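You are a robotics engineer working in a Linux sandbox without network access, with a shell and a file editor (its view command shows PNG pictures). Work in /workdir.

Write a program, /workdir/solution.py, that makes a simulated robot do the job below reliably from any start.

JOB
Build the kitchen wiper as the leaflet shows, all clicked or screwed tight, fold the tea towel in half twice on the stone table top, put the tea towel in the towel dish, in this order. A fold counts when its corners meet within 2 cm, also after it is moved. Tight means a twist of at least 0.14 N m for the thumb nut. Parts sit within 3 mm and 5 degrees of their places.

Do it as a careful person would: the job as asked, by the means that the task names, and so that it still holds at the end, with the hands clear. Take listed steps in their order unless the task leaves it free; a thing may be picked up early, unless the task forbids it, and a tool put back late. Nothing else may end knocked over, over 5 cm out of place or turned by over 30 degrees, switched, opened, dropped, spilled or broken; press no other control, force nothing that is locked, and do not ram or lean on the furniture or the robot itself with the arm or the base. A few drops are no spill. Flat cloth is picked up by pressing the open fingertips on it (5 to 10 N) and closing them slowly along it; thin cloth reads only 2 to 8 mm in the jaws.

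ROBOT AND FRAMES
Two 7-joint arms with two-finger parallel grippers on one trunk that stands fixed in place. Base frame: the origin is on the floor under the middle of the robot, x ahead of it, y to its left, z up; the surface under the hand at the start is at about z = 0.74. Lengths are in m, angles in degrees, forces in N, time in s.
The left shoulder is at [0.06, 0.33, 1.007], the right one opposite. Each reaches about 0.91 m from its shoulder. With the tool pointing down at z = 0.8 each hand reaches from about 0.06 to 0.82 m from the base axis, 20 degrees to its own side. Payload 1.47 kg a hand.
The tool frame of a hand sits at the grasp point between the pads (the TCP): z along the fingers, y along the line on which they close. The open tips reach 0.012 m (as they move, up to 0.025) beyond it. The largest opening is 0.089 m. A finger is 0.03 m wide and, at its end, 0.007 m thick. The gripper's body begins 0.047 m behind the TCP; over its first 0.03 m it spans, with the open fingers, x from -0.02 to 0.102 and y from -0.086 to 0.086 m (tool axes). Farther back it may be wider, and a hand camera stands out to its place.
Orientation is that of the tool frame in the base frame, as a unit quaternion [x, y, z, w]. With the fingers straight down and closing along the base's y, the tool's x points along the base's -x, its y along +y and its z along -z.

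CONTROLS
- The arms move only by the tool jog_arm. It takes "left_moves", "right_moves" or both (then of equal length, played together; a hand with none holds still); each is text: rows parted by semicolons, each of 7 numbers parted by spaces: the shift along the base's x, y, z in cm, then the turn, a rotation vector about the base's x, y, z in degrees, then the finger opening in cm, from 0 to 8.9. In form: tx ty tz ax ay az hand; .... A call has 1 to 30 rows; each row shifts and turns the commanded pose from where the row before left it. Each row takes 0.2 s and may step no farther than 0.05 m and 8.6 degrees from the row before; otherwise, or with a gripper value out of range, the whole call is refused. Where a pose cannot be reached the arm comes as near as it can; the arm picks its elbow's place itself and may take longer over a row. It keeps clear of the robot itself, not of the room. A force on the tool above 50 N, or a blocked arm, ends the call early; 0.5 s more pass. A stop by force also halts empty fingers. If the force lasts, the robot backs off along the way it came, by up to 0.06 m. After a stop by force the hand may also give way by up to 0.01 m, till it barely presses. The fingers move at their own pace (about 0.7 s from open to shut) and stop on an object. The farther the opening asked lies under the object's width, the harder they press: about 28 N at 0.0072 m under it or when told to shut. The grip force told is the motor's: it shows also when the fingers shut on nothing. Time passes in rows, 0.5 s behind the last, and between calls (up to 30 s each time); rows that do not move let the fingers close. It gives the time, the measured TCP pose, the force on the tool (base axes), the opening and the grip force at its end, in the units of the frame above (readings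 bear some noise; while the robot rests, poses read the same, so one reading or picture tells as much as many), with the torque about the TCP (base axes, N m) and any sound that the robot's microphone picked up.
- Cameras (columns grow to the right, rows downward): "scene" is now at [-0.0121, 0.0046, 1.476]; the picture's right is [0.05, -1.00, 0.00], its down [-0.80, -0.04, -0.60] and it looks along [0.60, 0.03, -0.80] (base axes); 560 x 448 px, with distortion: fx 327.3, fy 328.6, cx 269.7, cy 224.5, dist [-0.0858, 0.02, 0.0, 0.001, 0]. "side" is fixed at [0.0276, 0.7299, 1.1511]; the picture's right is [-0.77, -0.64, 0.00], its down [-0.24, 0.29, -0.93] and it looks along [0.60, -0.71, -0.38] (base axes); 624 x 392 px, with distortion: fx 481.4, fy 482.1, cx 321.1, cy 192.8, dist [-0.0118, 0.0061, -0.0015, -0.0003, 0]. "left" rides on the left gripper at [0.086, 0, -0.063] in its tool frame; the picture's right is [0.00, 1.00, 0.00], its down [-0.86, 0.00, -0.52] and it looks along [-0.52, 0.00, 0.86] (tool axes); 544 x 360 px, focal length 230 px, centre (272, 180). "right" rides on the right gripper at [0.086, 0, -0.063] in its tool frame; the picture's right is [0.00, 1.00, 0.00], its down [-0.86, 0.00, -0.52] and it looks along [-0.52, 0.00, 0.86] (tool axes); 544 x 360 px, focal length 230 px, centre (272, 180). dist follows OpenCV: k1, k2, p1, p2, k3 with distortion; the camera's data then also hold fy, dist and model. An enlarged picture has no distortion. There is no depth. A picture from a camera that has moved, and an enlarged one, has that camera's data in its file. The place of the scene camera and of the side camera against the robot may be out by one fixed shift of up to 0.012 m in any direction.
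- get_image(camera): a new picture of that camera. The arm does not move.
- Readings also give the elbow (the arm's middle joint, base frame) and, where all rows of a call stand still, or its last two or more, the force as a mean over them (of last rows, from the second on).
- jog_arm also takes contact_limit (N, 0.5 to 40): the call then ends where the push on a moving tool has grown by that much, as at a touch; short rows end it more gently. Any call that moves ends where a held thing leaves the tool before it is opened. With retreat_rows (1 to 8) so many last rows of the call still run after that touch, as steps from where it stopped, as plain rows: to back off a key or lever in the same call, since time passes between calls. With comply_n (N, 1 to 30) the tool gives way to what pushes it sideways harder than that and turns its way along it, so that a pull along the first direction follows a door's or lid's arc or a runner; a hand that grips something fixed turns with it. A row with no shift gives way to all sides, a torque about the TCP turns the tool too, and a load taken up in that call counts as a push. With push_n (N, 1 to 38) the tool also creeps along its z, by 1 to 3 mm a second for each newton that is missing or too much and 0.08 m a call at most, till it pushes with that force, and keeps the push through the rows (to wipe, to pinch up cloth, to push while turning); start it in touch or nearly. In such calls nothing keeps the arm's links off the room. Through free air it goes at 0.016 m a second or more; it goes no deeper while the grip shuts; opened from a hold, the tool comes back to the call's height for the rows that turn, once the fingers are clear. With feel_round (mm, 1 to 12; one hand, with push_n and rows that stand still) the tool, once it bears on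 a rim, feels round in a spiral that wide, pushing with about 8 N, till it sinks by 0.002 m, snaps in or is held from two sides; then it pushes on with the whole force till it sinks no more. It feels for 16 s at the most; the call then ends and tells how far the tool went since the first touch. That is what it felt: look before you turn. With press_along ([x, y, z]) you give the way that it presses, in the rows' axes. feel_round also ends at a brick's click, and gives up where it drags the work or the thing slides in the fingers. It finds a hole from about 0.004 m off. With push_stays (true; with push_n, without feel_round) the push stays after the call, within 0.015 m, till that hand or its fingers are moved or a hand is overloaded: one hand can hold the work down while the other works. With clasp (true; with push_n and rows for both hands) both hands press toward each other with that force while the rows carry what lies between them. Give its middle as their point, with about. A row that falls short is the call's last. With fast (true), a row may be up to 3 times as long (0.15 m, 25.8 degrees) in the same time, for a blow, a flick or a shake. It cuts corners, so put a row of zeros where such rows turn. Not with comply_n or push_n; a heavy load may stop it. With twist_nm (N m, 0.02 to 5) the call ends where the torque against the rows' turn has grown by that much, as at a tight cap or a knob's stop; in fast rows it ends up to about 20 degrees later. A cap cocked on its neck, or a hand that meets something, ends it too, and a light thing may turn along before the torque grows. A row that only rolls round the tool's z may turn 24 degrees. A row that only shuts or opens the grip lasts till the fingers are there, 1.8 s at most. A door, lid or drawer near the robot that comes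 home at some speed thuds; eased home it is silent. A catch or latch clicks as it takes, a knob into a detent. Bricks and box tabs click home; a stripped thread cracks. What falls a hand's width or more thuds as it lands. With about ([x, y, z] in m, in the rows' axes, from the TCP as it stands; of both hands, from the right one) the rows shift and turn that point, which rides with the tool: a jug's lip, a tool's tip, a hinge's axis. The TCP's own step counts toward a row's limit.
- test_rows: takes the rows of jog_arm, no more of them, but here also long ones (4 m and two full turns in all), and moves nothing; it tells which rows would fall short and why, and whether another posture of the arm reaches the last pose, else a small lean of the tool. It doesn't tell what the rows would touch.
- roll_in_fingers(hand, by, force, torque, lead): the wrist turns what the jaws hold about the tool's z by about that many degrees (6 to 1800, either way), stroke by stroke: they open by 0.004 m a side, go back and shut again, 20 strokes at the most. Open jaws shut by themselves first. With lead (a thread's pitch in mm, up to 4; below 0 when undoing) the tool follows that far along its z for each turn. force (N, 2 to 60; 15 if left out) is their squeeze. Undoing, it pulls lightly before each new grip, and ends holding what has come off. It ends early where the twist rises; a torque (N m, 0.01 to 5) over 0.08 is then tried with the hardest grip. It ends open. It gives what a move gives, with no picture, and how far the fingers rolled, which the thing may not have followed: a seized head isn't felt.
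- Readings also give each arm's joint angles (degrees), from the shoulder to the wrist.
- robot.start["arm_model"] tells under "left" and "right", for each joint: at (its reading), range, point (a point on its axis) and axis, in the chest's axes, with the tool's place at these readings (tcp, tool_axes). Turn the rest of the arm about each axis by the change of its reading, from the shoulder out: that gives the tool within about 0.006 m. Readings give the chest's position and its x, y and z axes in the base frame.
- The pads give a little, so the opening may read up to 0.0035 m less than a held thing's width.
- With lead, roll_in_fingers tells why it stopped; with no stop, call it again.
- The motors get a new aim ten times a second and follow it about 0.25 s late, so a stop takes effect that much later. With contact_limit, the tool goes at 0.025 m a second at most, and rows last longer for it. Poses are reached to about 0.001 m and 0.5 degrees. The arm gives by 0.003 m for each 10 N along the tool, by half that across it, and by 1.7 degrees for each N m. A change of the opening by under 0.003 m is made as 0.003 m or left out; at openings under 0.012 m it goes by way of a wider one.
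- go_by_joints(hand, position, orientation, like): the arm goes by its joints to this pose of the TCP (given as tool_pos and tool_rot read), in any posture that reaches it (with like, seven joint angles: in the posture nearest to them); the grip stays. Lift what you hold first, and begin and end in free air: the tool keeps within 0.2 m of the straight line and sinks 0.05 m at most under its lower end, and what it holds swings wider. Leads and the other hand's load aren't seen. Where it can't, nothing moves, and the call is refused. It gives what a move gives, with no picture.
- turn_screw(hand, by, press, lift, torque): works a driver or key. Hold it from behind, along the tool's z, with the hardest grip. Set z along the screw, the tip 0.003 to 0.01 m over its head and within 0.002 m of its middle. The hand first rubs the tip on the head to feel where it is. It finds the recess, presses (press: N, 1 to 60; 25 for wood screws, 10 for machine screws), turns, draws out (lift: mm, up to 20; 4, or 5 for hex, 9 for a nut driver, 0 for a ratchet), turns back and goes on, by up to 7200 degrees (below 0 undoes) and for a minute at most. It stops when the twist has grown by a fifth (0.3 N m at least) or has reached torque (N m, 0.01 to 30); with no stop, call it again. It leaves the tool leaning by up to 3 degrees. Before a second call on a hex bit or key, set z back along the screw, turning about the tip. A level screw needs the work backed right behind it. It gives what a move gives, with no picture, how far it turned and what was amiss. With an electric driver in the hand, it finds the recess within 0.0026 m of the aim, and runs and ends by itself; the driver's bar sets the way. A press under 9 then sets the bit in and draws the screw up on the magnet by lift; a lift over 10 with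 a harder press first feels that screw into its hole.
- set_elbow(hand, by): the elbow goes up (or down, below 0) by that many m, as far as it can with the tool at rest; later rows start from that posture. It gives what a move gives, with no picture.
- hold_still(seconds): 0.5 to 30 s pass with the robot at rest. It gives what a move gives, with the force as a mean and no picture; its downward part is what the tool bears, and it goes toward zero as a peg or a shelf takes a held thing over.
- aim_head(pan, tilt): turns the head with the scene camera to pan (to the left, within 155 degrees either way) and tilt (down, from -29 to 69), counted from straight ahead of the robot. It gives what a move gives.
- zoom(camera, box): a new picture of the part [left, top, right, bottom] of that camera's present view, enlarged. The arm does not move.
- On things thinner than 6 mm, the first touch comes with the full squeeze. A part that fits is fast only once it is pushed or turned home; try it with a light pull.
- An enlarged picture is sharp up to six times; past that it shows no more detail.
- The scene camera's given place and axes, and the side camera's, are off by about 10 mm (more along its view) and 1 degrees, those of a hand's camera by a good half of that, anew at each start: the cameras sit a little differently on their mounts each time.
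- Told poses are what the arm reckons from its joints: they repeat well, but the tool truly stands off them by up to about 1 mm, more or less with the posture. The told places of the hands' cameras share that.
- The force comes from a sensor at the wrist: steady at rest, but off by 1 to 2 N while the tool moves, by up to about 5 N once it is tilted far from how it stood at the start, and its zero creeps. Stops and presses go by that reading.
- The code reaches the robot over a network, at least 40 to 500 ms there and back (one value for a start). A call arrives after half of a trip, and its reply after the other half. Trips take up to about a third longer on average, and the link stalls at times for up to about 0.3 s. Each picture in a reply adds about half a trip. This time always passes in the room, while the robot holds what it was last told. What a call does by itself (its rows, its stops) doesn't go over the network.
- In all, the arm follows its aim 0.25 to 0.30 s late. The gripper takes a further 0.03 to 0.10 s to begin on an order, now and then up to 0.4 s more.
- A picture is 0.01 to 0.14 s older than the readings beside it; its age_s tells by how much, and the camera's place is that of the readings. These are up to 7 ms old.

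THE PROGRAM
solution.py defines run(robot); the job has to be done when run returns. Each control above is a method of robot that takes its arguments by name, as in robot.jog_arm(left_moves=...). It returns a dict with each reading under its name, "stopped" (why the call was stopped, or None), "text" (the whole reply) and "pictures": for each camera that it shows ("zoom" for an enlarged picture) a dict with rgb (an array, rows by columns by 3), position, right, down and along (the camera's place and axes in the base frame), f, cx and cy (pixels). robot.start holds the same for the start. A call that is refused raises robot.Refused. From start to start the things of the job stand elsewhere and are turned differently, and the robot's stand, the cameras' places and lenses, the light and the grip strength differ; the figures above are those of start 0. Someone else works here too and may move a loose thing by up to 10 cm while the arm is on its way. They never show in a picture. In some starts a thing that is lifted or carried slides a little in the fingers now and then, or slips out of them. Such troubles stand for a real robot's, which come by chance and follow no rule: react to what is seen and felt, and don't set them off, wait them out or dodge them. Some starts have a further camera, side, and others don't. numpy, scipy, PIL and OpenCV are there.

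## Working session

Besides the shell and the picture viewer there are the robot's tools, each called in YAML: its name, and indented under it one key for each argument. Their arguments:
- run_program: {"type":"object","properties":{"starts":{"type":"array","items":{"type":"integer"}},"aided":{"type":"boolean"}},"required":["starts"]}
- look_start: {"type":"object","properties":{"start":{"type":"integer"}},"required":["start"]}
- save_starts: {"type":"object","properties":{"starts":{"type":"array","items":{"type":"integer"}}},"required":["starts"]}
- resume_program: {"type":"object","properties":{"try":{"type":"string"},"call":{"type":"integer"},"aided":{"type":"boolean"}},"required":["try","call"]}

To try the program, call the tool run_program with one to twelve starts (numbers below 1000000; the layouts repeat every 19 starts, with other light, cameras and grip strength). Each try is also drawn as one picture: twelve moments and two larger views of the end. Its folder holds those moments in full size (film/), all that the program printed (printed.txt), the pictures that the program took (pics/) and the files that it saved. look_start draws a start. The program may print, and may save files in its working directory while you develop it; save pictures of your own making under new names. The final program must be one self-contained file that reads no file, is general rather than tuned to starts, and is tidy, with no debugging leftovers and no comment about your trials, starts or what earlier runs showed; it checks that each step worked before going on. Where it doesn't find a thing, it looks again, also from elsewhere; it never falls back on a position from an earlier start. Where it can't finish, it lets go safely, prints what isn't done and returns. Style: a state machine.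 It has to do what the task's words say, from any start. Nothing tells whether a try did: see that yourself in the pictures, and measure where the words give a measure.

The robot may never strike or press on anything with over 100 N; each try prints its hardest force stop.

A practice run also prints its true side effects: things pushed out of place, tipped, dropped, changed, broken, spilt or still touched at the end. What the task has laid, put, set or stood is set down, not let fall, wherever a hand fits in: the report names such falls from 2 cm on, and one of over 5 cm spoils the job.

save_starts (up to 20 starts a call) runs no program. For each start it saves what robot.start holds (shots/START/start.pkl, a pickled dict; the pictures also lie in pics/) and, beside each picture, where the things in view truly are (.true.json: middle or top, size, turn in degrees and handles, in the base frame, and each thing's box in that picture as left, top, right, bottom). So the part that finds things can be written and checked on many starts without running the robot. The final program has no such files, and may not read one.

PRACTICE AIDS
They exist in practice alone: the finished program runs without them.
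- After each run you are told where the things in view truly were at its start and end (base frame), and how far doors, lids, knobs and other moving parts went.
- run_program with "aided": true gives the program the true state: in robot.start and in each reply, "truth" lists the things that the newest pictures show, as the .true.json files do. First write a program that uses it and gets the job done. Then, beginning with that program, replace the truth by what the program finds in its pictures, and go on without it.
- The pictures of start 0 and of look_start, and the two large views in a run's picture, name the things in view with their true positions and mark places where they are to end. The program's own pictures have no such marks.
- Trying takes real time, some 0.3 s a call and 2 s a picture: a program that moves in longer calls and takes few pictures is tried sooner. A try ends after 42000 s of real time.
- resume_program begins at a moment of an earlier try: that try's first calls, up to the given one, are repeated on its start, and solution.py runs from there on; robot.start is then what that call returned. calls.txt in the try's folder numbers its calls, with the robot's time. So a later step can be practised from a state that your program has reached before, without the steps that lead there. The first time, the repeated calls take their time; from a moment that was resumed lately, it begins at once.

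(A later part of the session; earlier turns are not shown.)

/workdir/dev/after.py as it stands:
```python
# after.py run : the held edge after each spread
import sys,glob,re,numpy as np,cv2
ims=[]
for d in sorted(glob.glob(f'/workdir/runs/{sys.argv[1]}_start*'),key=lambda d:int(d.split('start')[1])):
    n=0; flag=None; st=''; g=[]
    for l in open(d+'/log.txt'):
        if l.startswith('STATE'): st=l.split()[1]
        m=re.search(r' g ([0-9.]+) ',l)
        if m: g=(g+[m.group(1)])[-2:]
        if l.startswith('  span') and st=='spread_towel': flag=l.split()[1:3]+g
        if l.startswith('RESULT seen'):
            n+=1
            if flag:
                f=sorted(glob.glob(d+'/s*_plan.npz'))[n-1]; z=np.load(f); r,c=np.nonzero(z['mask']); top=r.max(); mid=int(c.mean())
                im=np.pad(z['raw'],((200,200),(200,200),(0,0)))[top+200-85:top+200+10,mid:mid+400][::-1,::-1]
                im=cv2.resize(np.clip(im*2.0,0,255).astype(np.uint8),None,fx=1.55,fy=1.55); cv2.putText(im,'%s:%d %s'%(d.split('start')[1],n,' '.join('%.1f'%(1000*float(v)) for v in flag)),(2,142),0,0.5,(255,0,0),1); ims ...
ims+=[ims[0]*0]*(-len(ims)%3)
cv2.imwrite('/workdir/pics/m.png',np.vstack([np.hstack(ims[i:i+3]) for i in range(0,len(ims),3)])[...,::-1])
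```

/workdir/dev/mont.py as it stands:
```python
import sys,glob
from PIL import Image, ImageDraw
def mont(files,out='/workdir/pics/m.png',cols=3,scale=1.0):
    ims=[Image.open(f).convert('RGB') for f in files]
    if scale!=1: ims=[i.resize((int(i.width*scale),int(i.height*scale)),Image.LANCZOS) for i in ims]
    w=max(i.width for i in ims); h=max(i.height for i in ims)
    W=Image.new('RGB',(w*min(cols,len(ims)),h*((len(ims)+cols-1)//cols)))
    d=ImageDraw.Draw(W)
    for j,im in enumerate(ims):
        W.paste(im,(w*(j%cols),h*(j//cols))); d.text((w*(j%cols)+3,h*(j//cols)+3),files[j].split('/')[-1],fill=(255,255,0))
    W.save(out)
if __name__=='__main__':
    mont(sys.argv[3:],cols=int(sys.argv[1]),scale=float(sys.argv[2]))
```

View /workdir/pics/m.png

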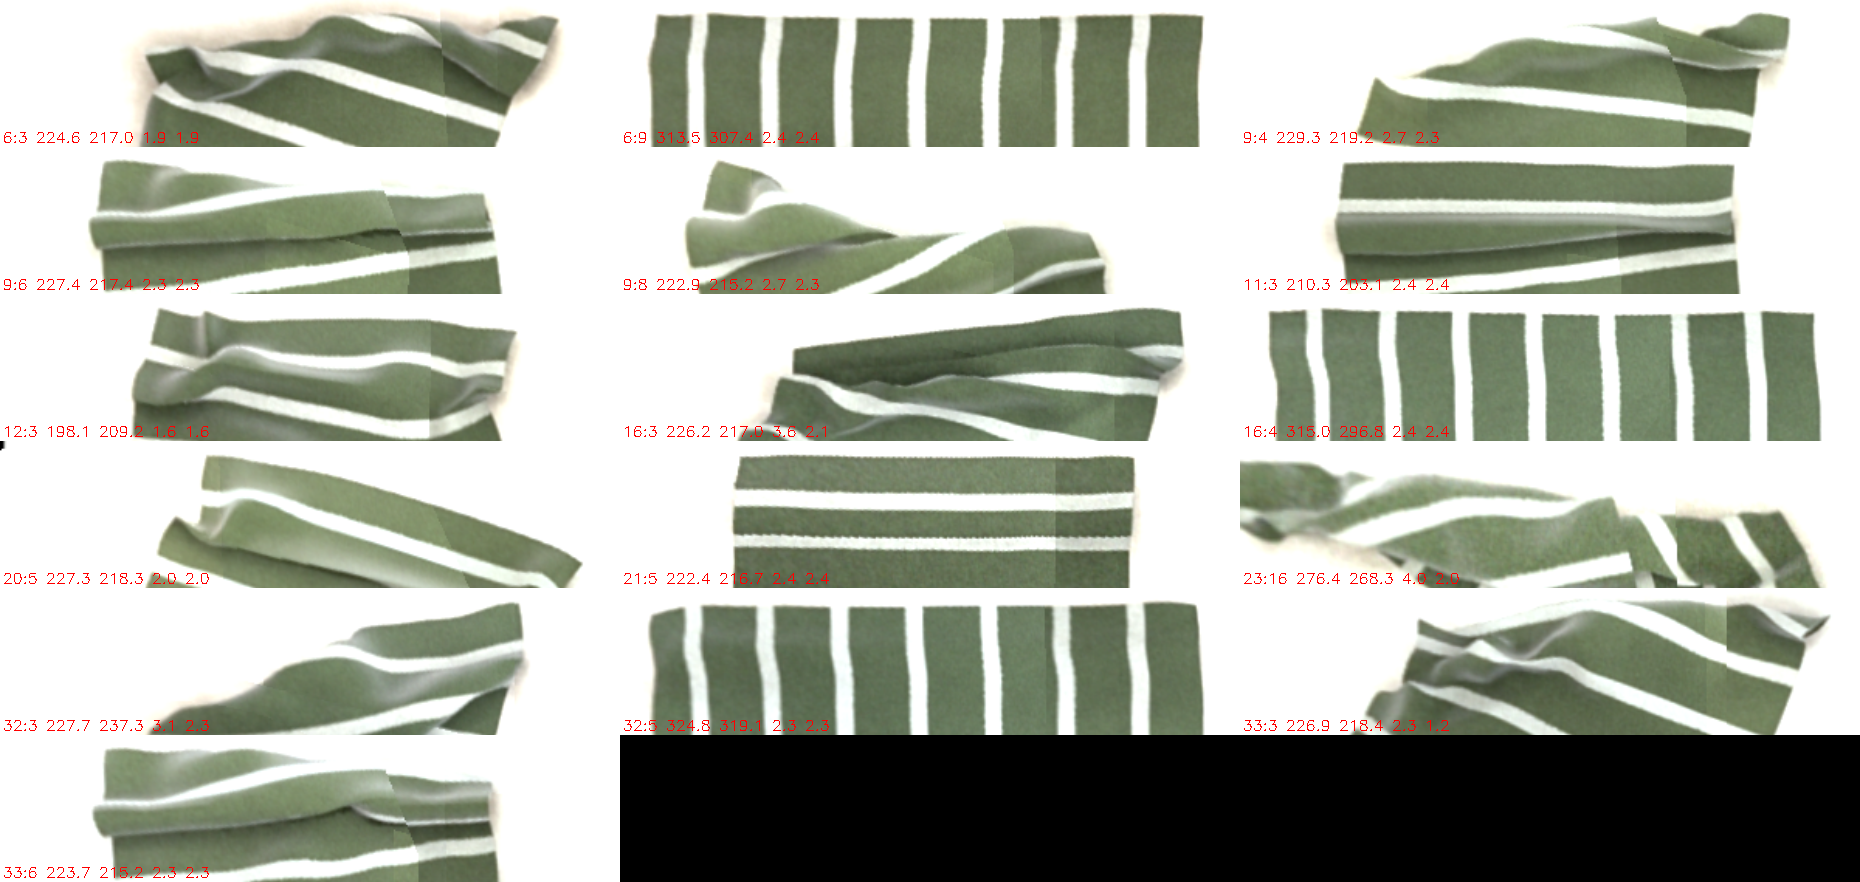

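```bash
cd /workdir/dev; python3 after.py 066; cp ../pics/m.png ../pics/m2.png; python3 mont.py 6 0.55 ../runs/067_start23/s*_seen.png; for s in 23; do echo == $s; awk '/STATE find_dish/{f=1} f' ../runs/067_start$s/log.txt | grep -a -e '^RESULT' -e '  edges' -e '  lay' -e '  tug' -e '  tow' -e '  span' -e SETBACK | cut -c1-150 | sed 's/RESULT seen//; s/merits.*edges/e/; s/true.*//' | head -52; done
```

```text
== 23
 [ 0.667 -0.136] open 0.37/0.39 e 2 
  edges [(1.21, True, 0.249), (0.61, False, 0.207)]
  tow [ 0.6467 -0.0414  0.741 ] [0.6085 0.1345 0.741 ] 0.0 0.028
 [0.617 0.014] open 0.64/0.64 e 2 
  edges [(1.12, False, 0.348), (0.87, True, 0.162)]
  tow [0.6227 0.106  0.741 ] [0.5232 0.2182 0.741 ] 24.027279872249206 0.314
 [0.555 0.126] open 0.64/0.65 e 2 
  edges [(1.21, False, 0.358), (0.88, True, 0.163)]
  tow [0.6077 0.1889 0.741 ] [0.6128 0.2184 0.741 ] 4.262485213710999 0.289
 [0.559 0.142] open 0.70/0.71 e 2 
  edges [(1.17, False, 0.367), (0.87, True, 0.163)]
  tow [0.5789 0.2092 0.741 ] [0.5872 0.2381 0.741 ] 0.0 0.286
 [0.56  0.164] open 0.76/0.76 e 3 
  edges [(1.22, False, 0.357), (0.87, True, 0.16), (0.31, False, 0.287)]
  lay [ 0.525 -0.18   0.747] -90 -29 tried 0
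 [0.532 0.033] open 0.38/0.41 e 1 
  edges [(0.28, False, 0.311)]
  tug [ 0.5339 -0.1732  0.741 ] [ 0.5452 -0.2524  0.741 ]
 [ 0.538 -0.035] open 0.37/0.42 e 1 
  edges [(0.81, True, 0.242)]
SETBACK the towel seems to have been moved
 [ 0.538 -0.046] open 0.39/0.42 e 1 
  edges [(0.16, False, 0.174)]
  tug [ 0.5062 -0.1256  0.741 ] [ 0.4927 -0.0467  0.741 ]
 [0.536 0.024] open 0.39/0.43 e 2 
  edges [(1.0, True, 0.189), (0.22, False, 0.241)]
  tow [ 0.5284 -0.1569  0.741 ] [ 0.4927 -0.2715  0.741 ] -6.490491534083212 0.024
 [ 0.516 -0.091] open 0.40/0.44 e 0 
  edges []
  lay [0.525 0.18  0.747] 90 2 tried 0
 [ 0.536 -0.012] open 0.35/0.38 e 1 
  edges [(0.23, False, 0.203)]
  tug [0.5359 0.1769 0.741 ] [0.4902 0.2425 0.741 ]
 [0.52  0.053] open 0.35/0.39 e 1 
  edges [(0.24, False, 0.217)]
  tug [0.5731 0.0928 0.741 ] [0.5876 0.0141 0.741 ]
 [0.54  0.045] open 0.37/0.39 e 3 
  edges [(0.77, True, 0.198), (0.47, False, 0.151), (0.42, False, 0.173)]
  tow [ 0.5697 -0.0383  0.741 ] [ 0.6103 -0.1512  0.741 ] 0.0 0.018
 [ 0.572 -0.053] open 0.39/0.42 e 2 
  edges [(0.78, True, 0.206), (0.53, False, 0.239)]
  tow [ 0.5137 -0.1224  0.741 ] [ 0.4944 -0.1454  0.741 ] 0.0 0.005
 [ 0.553 -0.079] open 0.40/0.42 e 2 
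  edges [(0.75, True, 0.343), (0.57, False, 0.238)]
  lay [ 0.675 -0.     0.747] 0 -2 tried 0
  span 0.2764 0.2683
 [ 0.713 -0.02 ] open 0.33/0.35 e 3 
```

View /workdir/pics/m2.png

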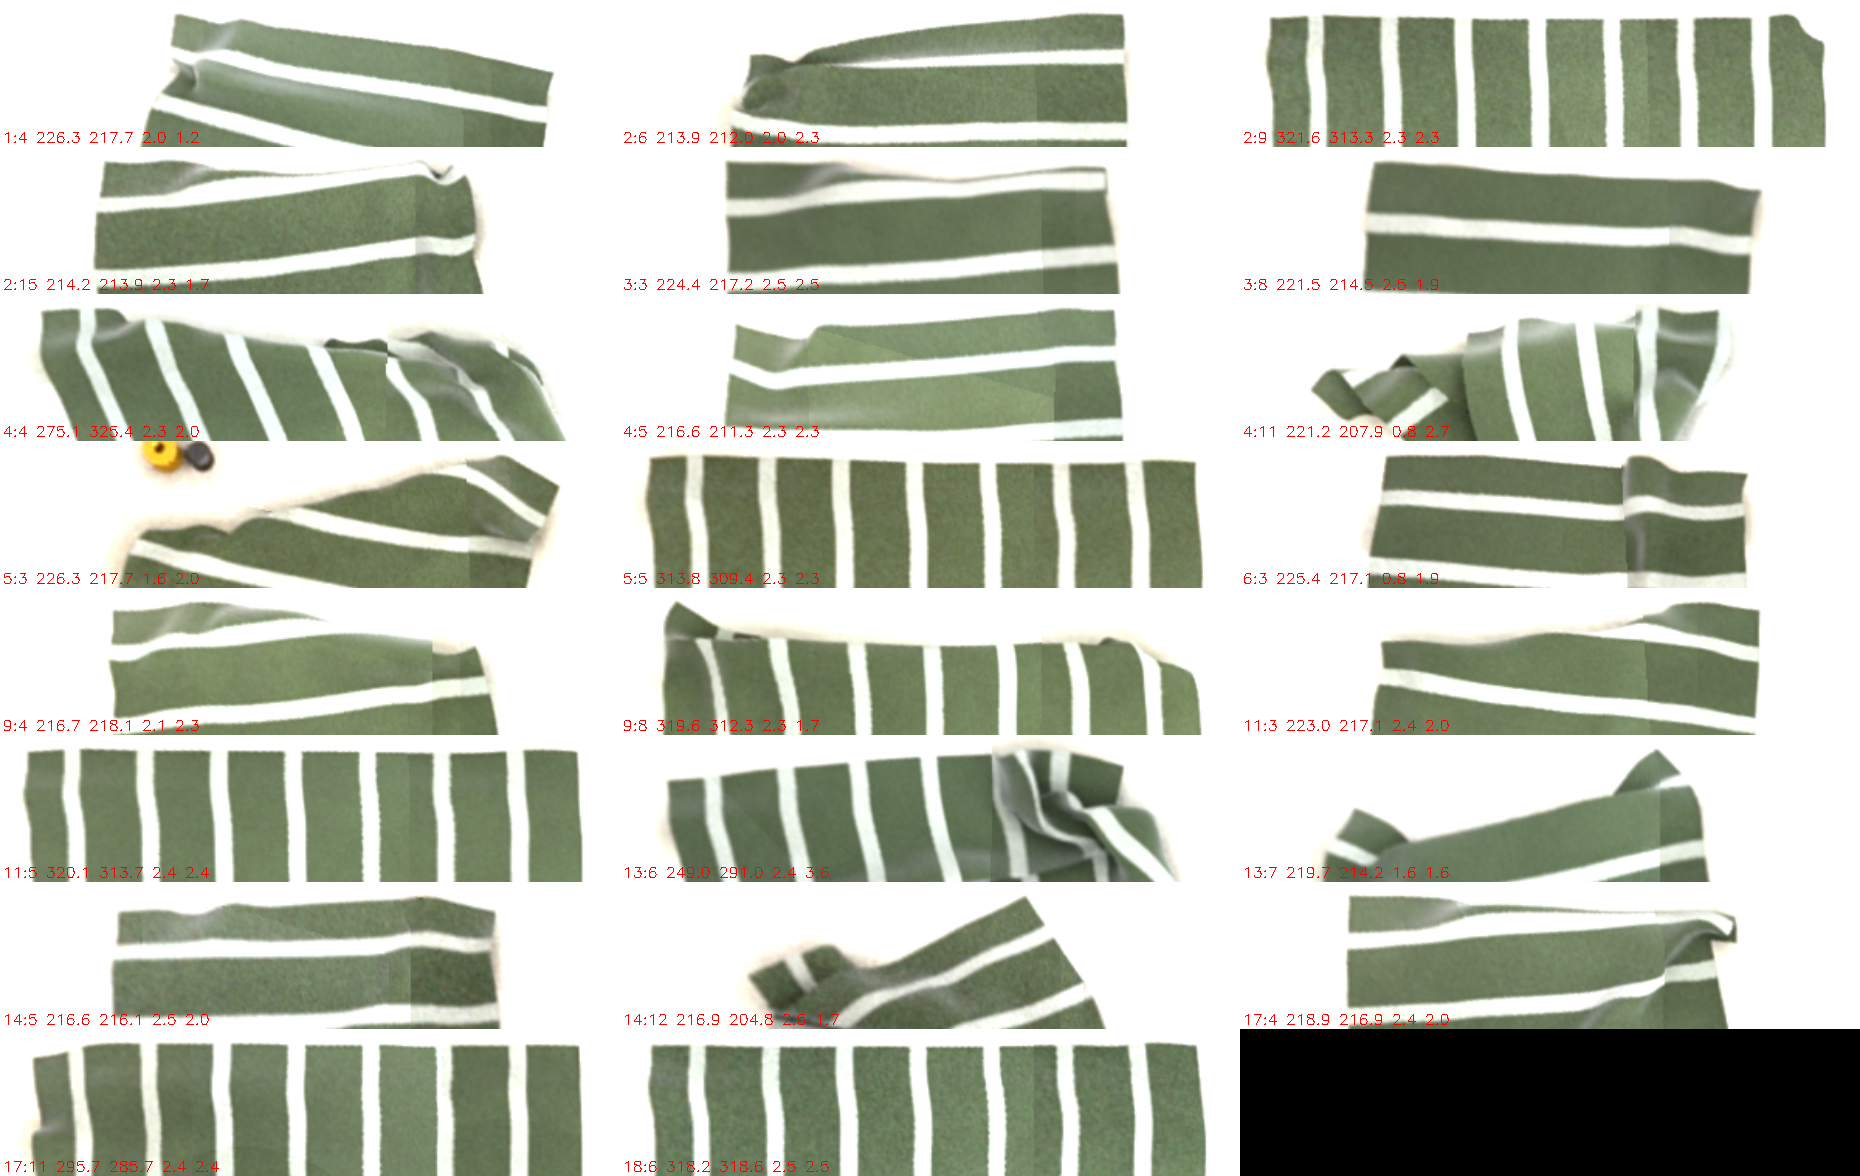

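View /workdir/pics/m.png

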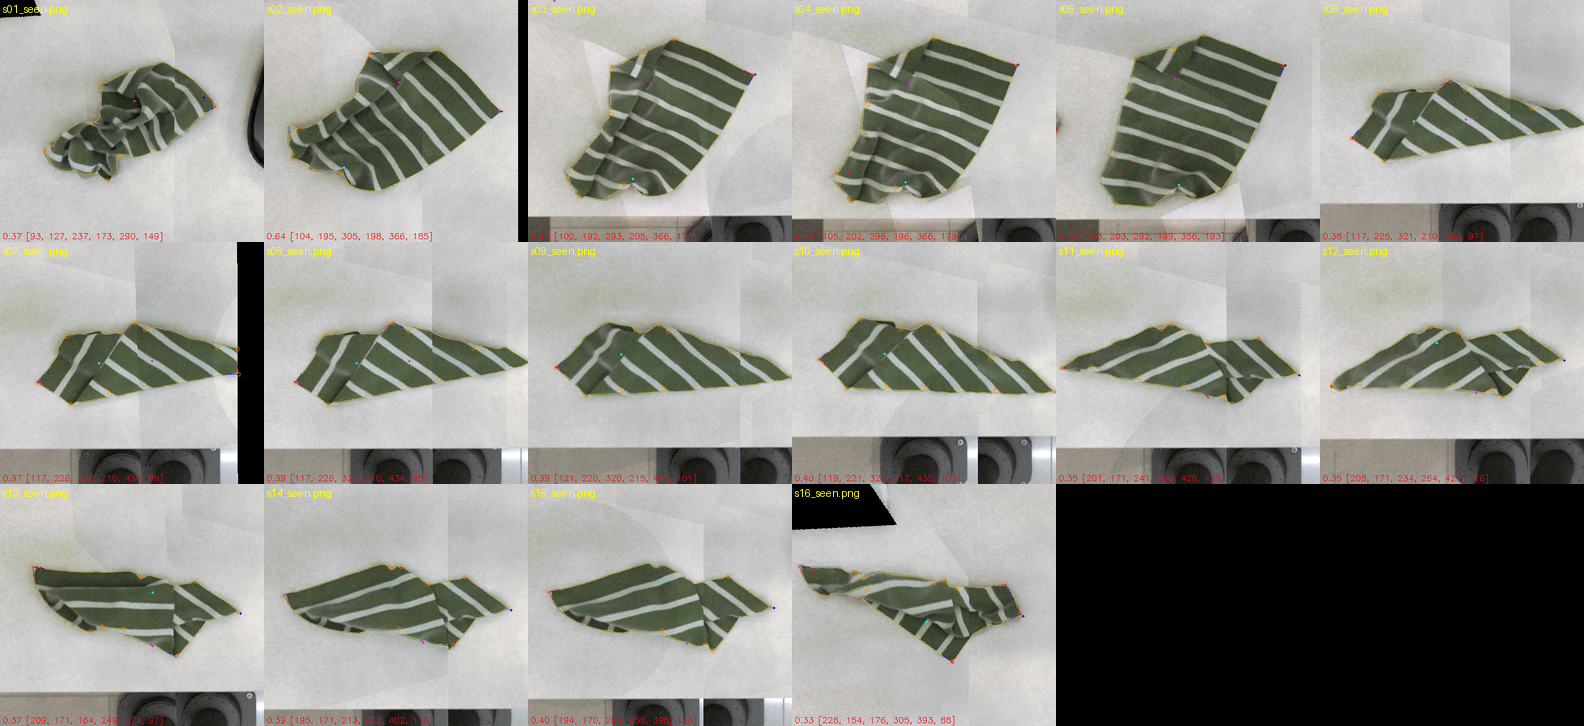

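```bash
cd /workdir; ls; ls dev; wc -l dev/p*.py
```

```text
__pycache__
dev
pics
runs
shots
solution.py
start0
after.py
g1.pkl
g2.pkl
geo.pkl
geo1.py
geo2.py
geo3.py
geo4.py
kin.py
lg.sh
lib.py
mk.sh
mont.py
old4
old5
old6
p0_head.py
p1_motion.py
p2_vision.py
p3_parts.py
p4_bench.py
p5_hands.py
p6_wiper.py
p70_cloth.py
p71_towel.py
p72_fold.py
p8_survey.py
p9_job.py
res.sh
sub.py
sumry.sh
t_a.py
t_b.py
t_c.py
t_cl.py
t_d.py
t_d2.py
t_det.py
t_dish.py
t_e.py
t_env.py
t_f.py
t_fake.py
t_ff.py
t_g.py
t_geo.py
t_gr.py
t_h.py
t_h2.py
t_h3.py
t_i.py
t_j.py
t_k.py
t_lay.py
t_site.py
t_sp.py
t_tow.py
t_tw0.py
t_tw1.py
x1.py
x2.py
x3.py
x4.py
x5.py
x6.py
x7.py
x8.py
x_base.py
xdev.py
xe.py
xh.py
xj.py
xk.py
xl.py
xo.py
xs.py
xt.py
   101 dev/p0_head.py
   259 dev/p1_motion.py
   248 dev/p2_vision.py
   415 dev/p3_parts.py
   213 dev/p4_bench.py
   252 dev/p5_hands.py
   331 dev/p6_wiper.py
   174 dev/p70_cloth.py
   483 dev/p71_towel.py
   374 dev/p72_fold.py
    79 dev/p8_survey.py
   220 dev/p9_job.py
  3149 total
```

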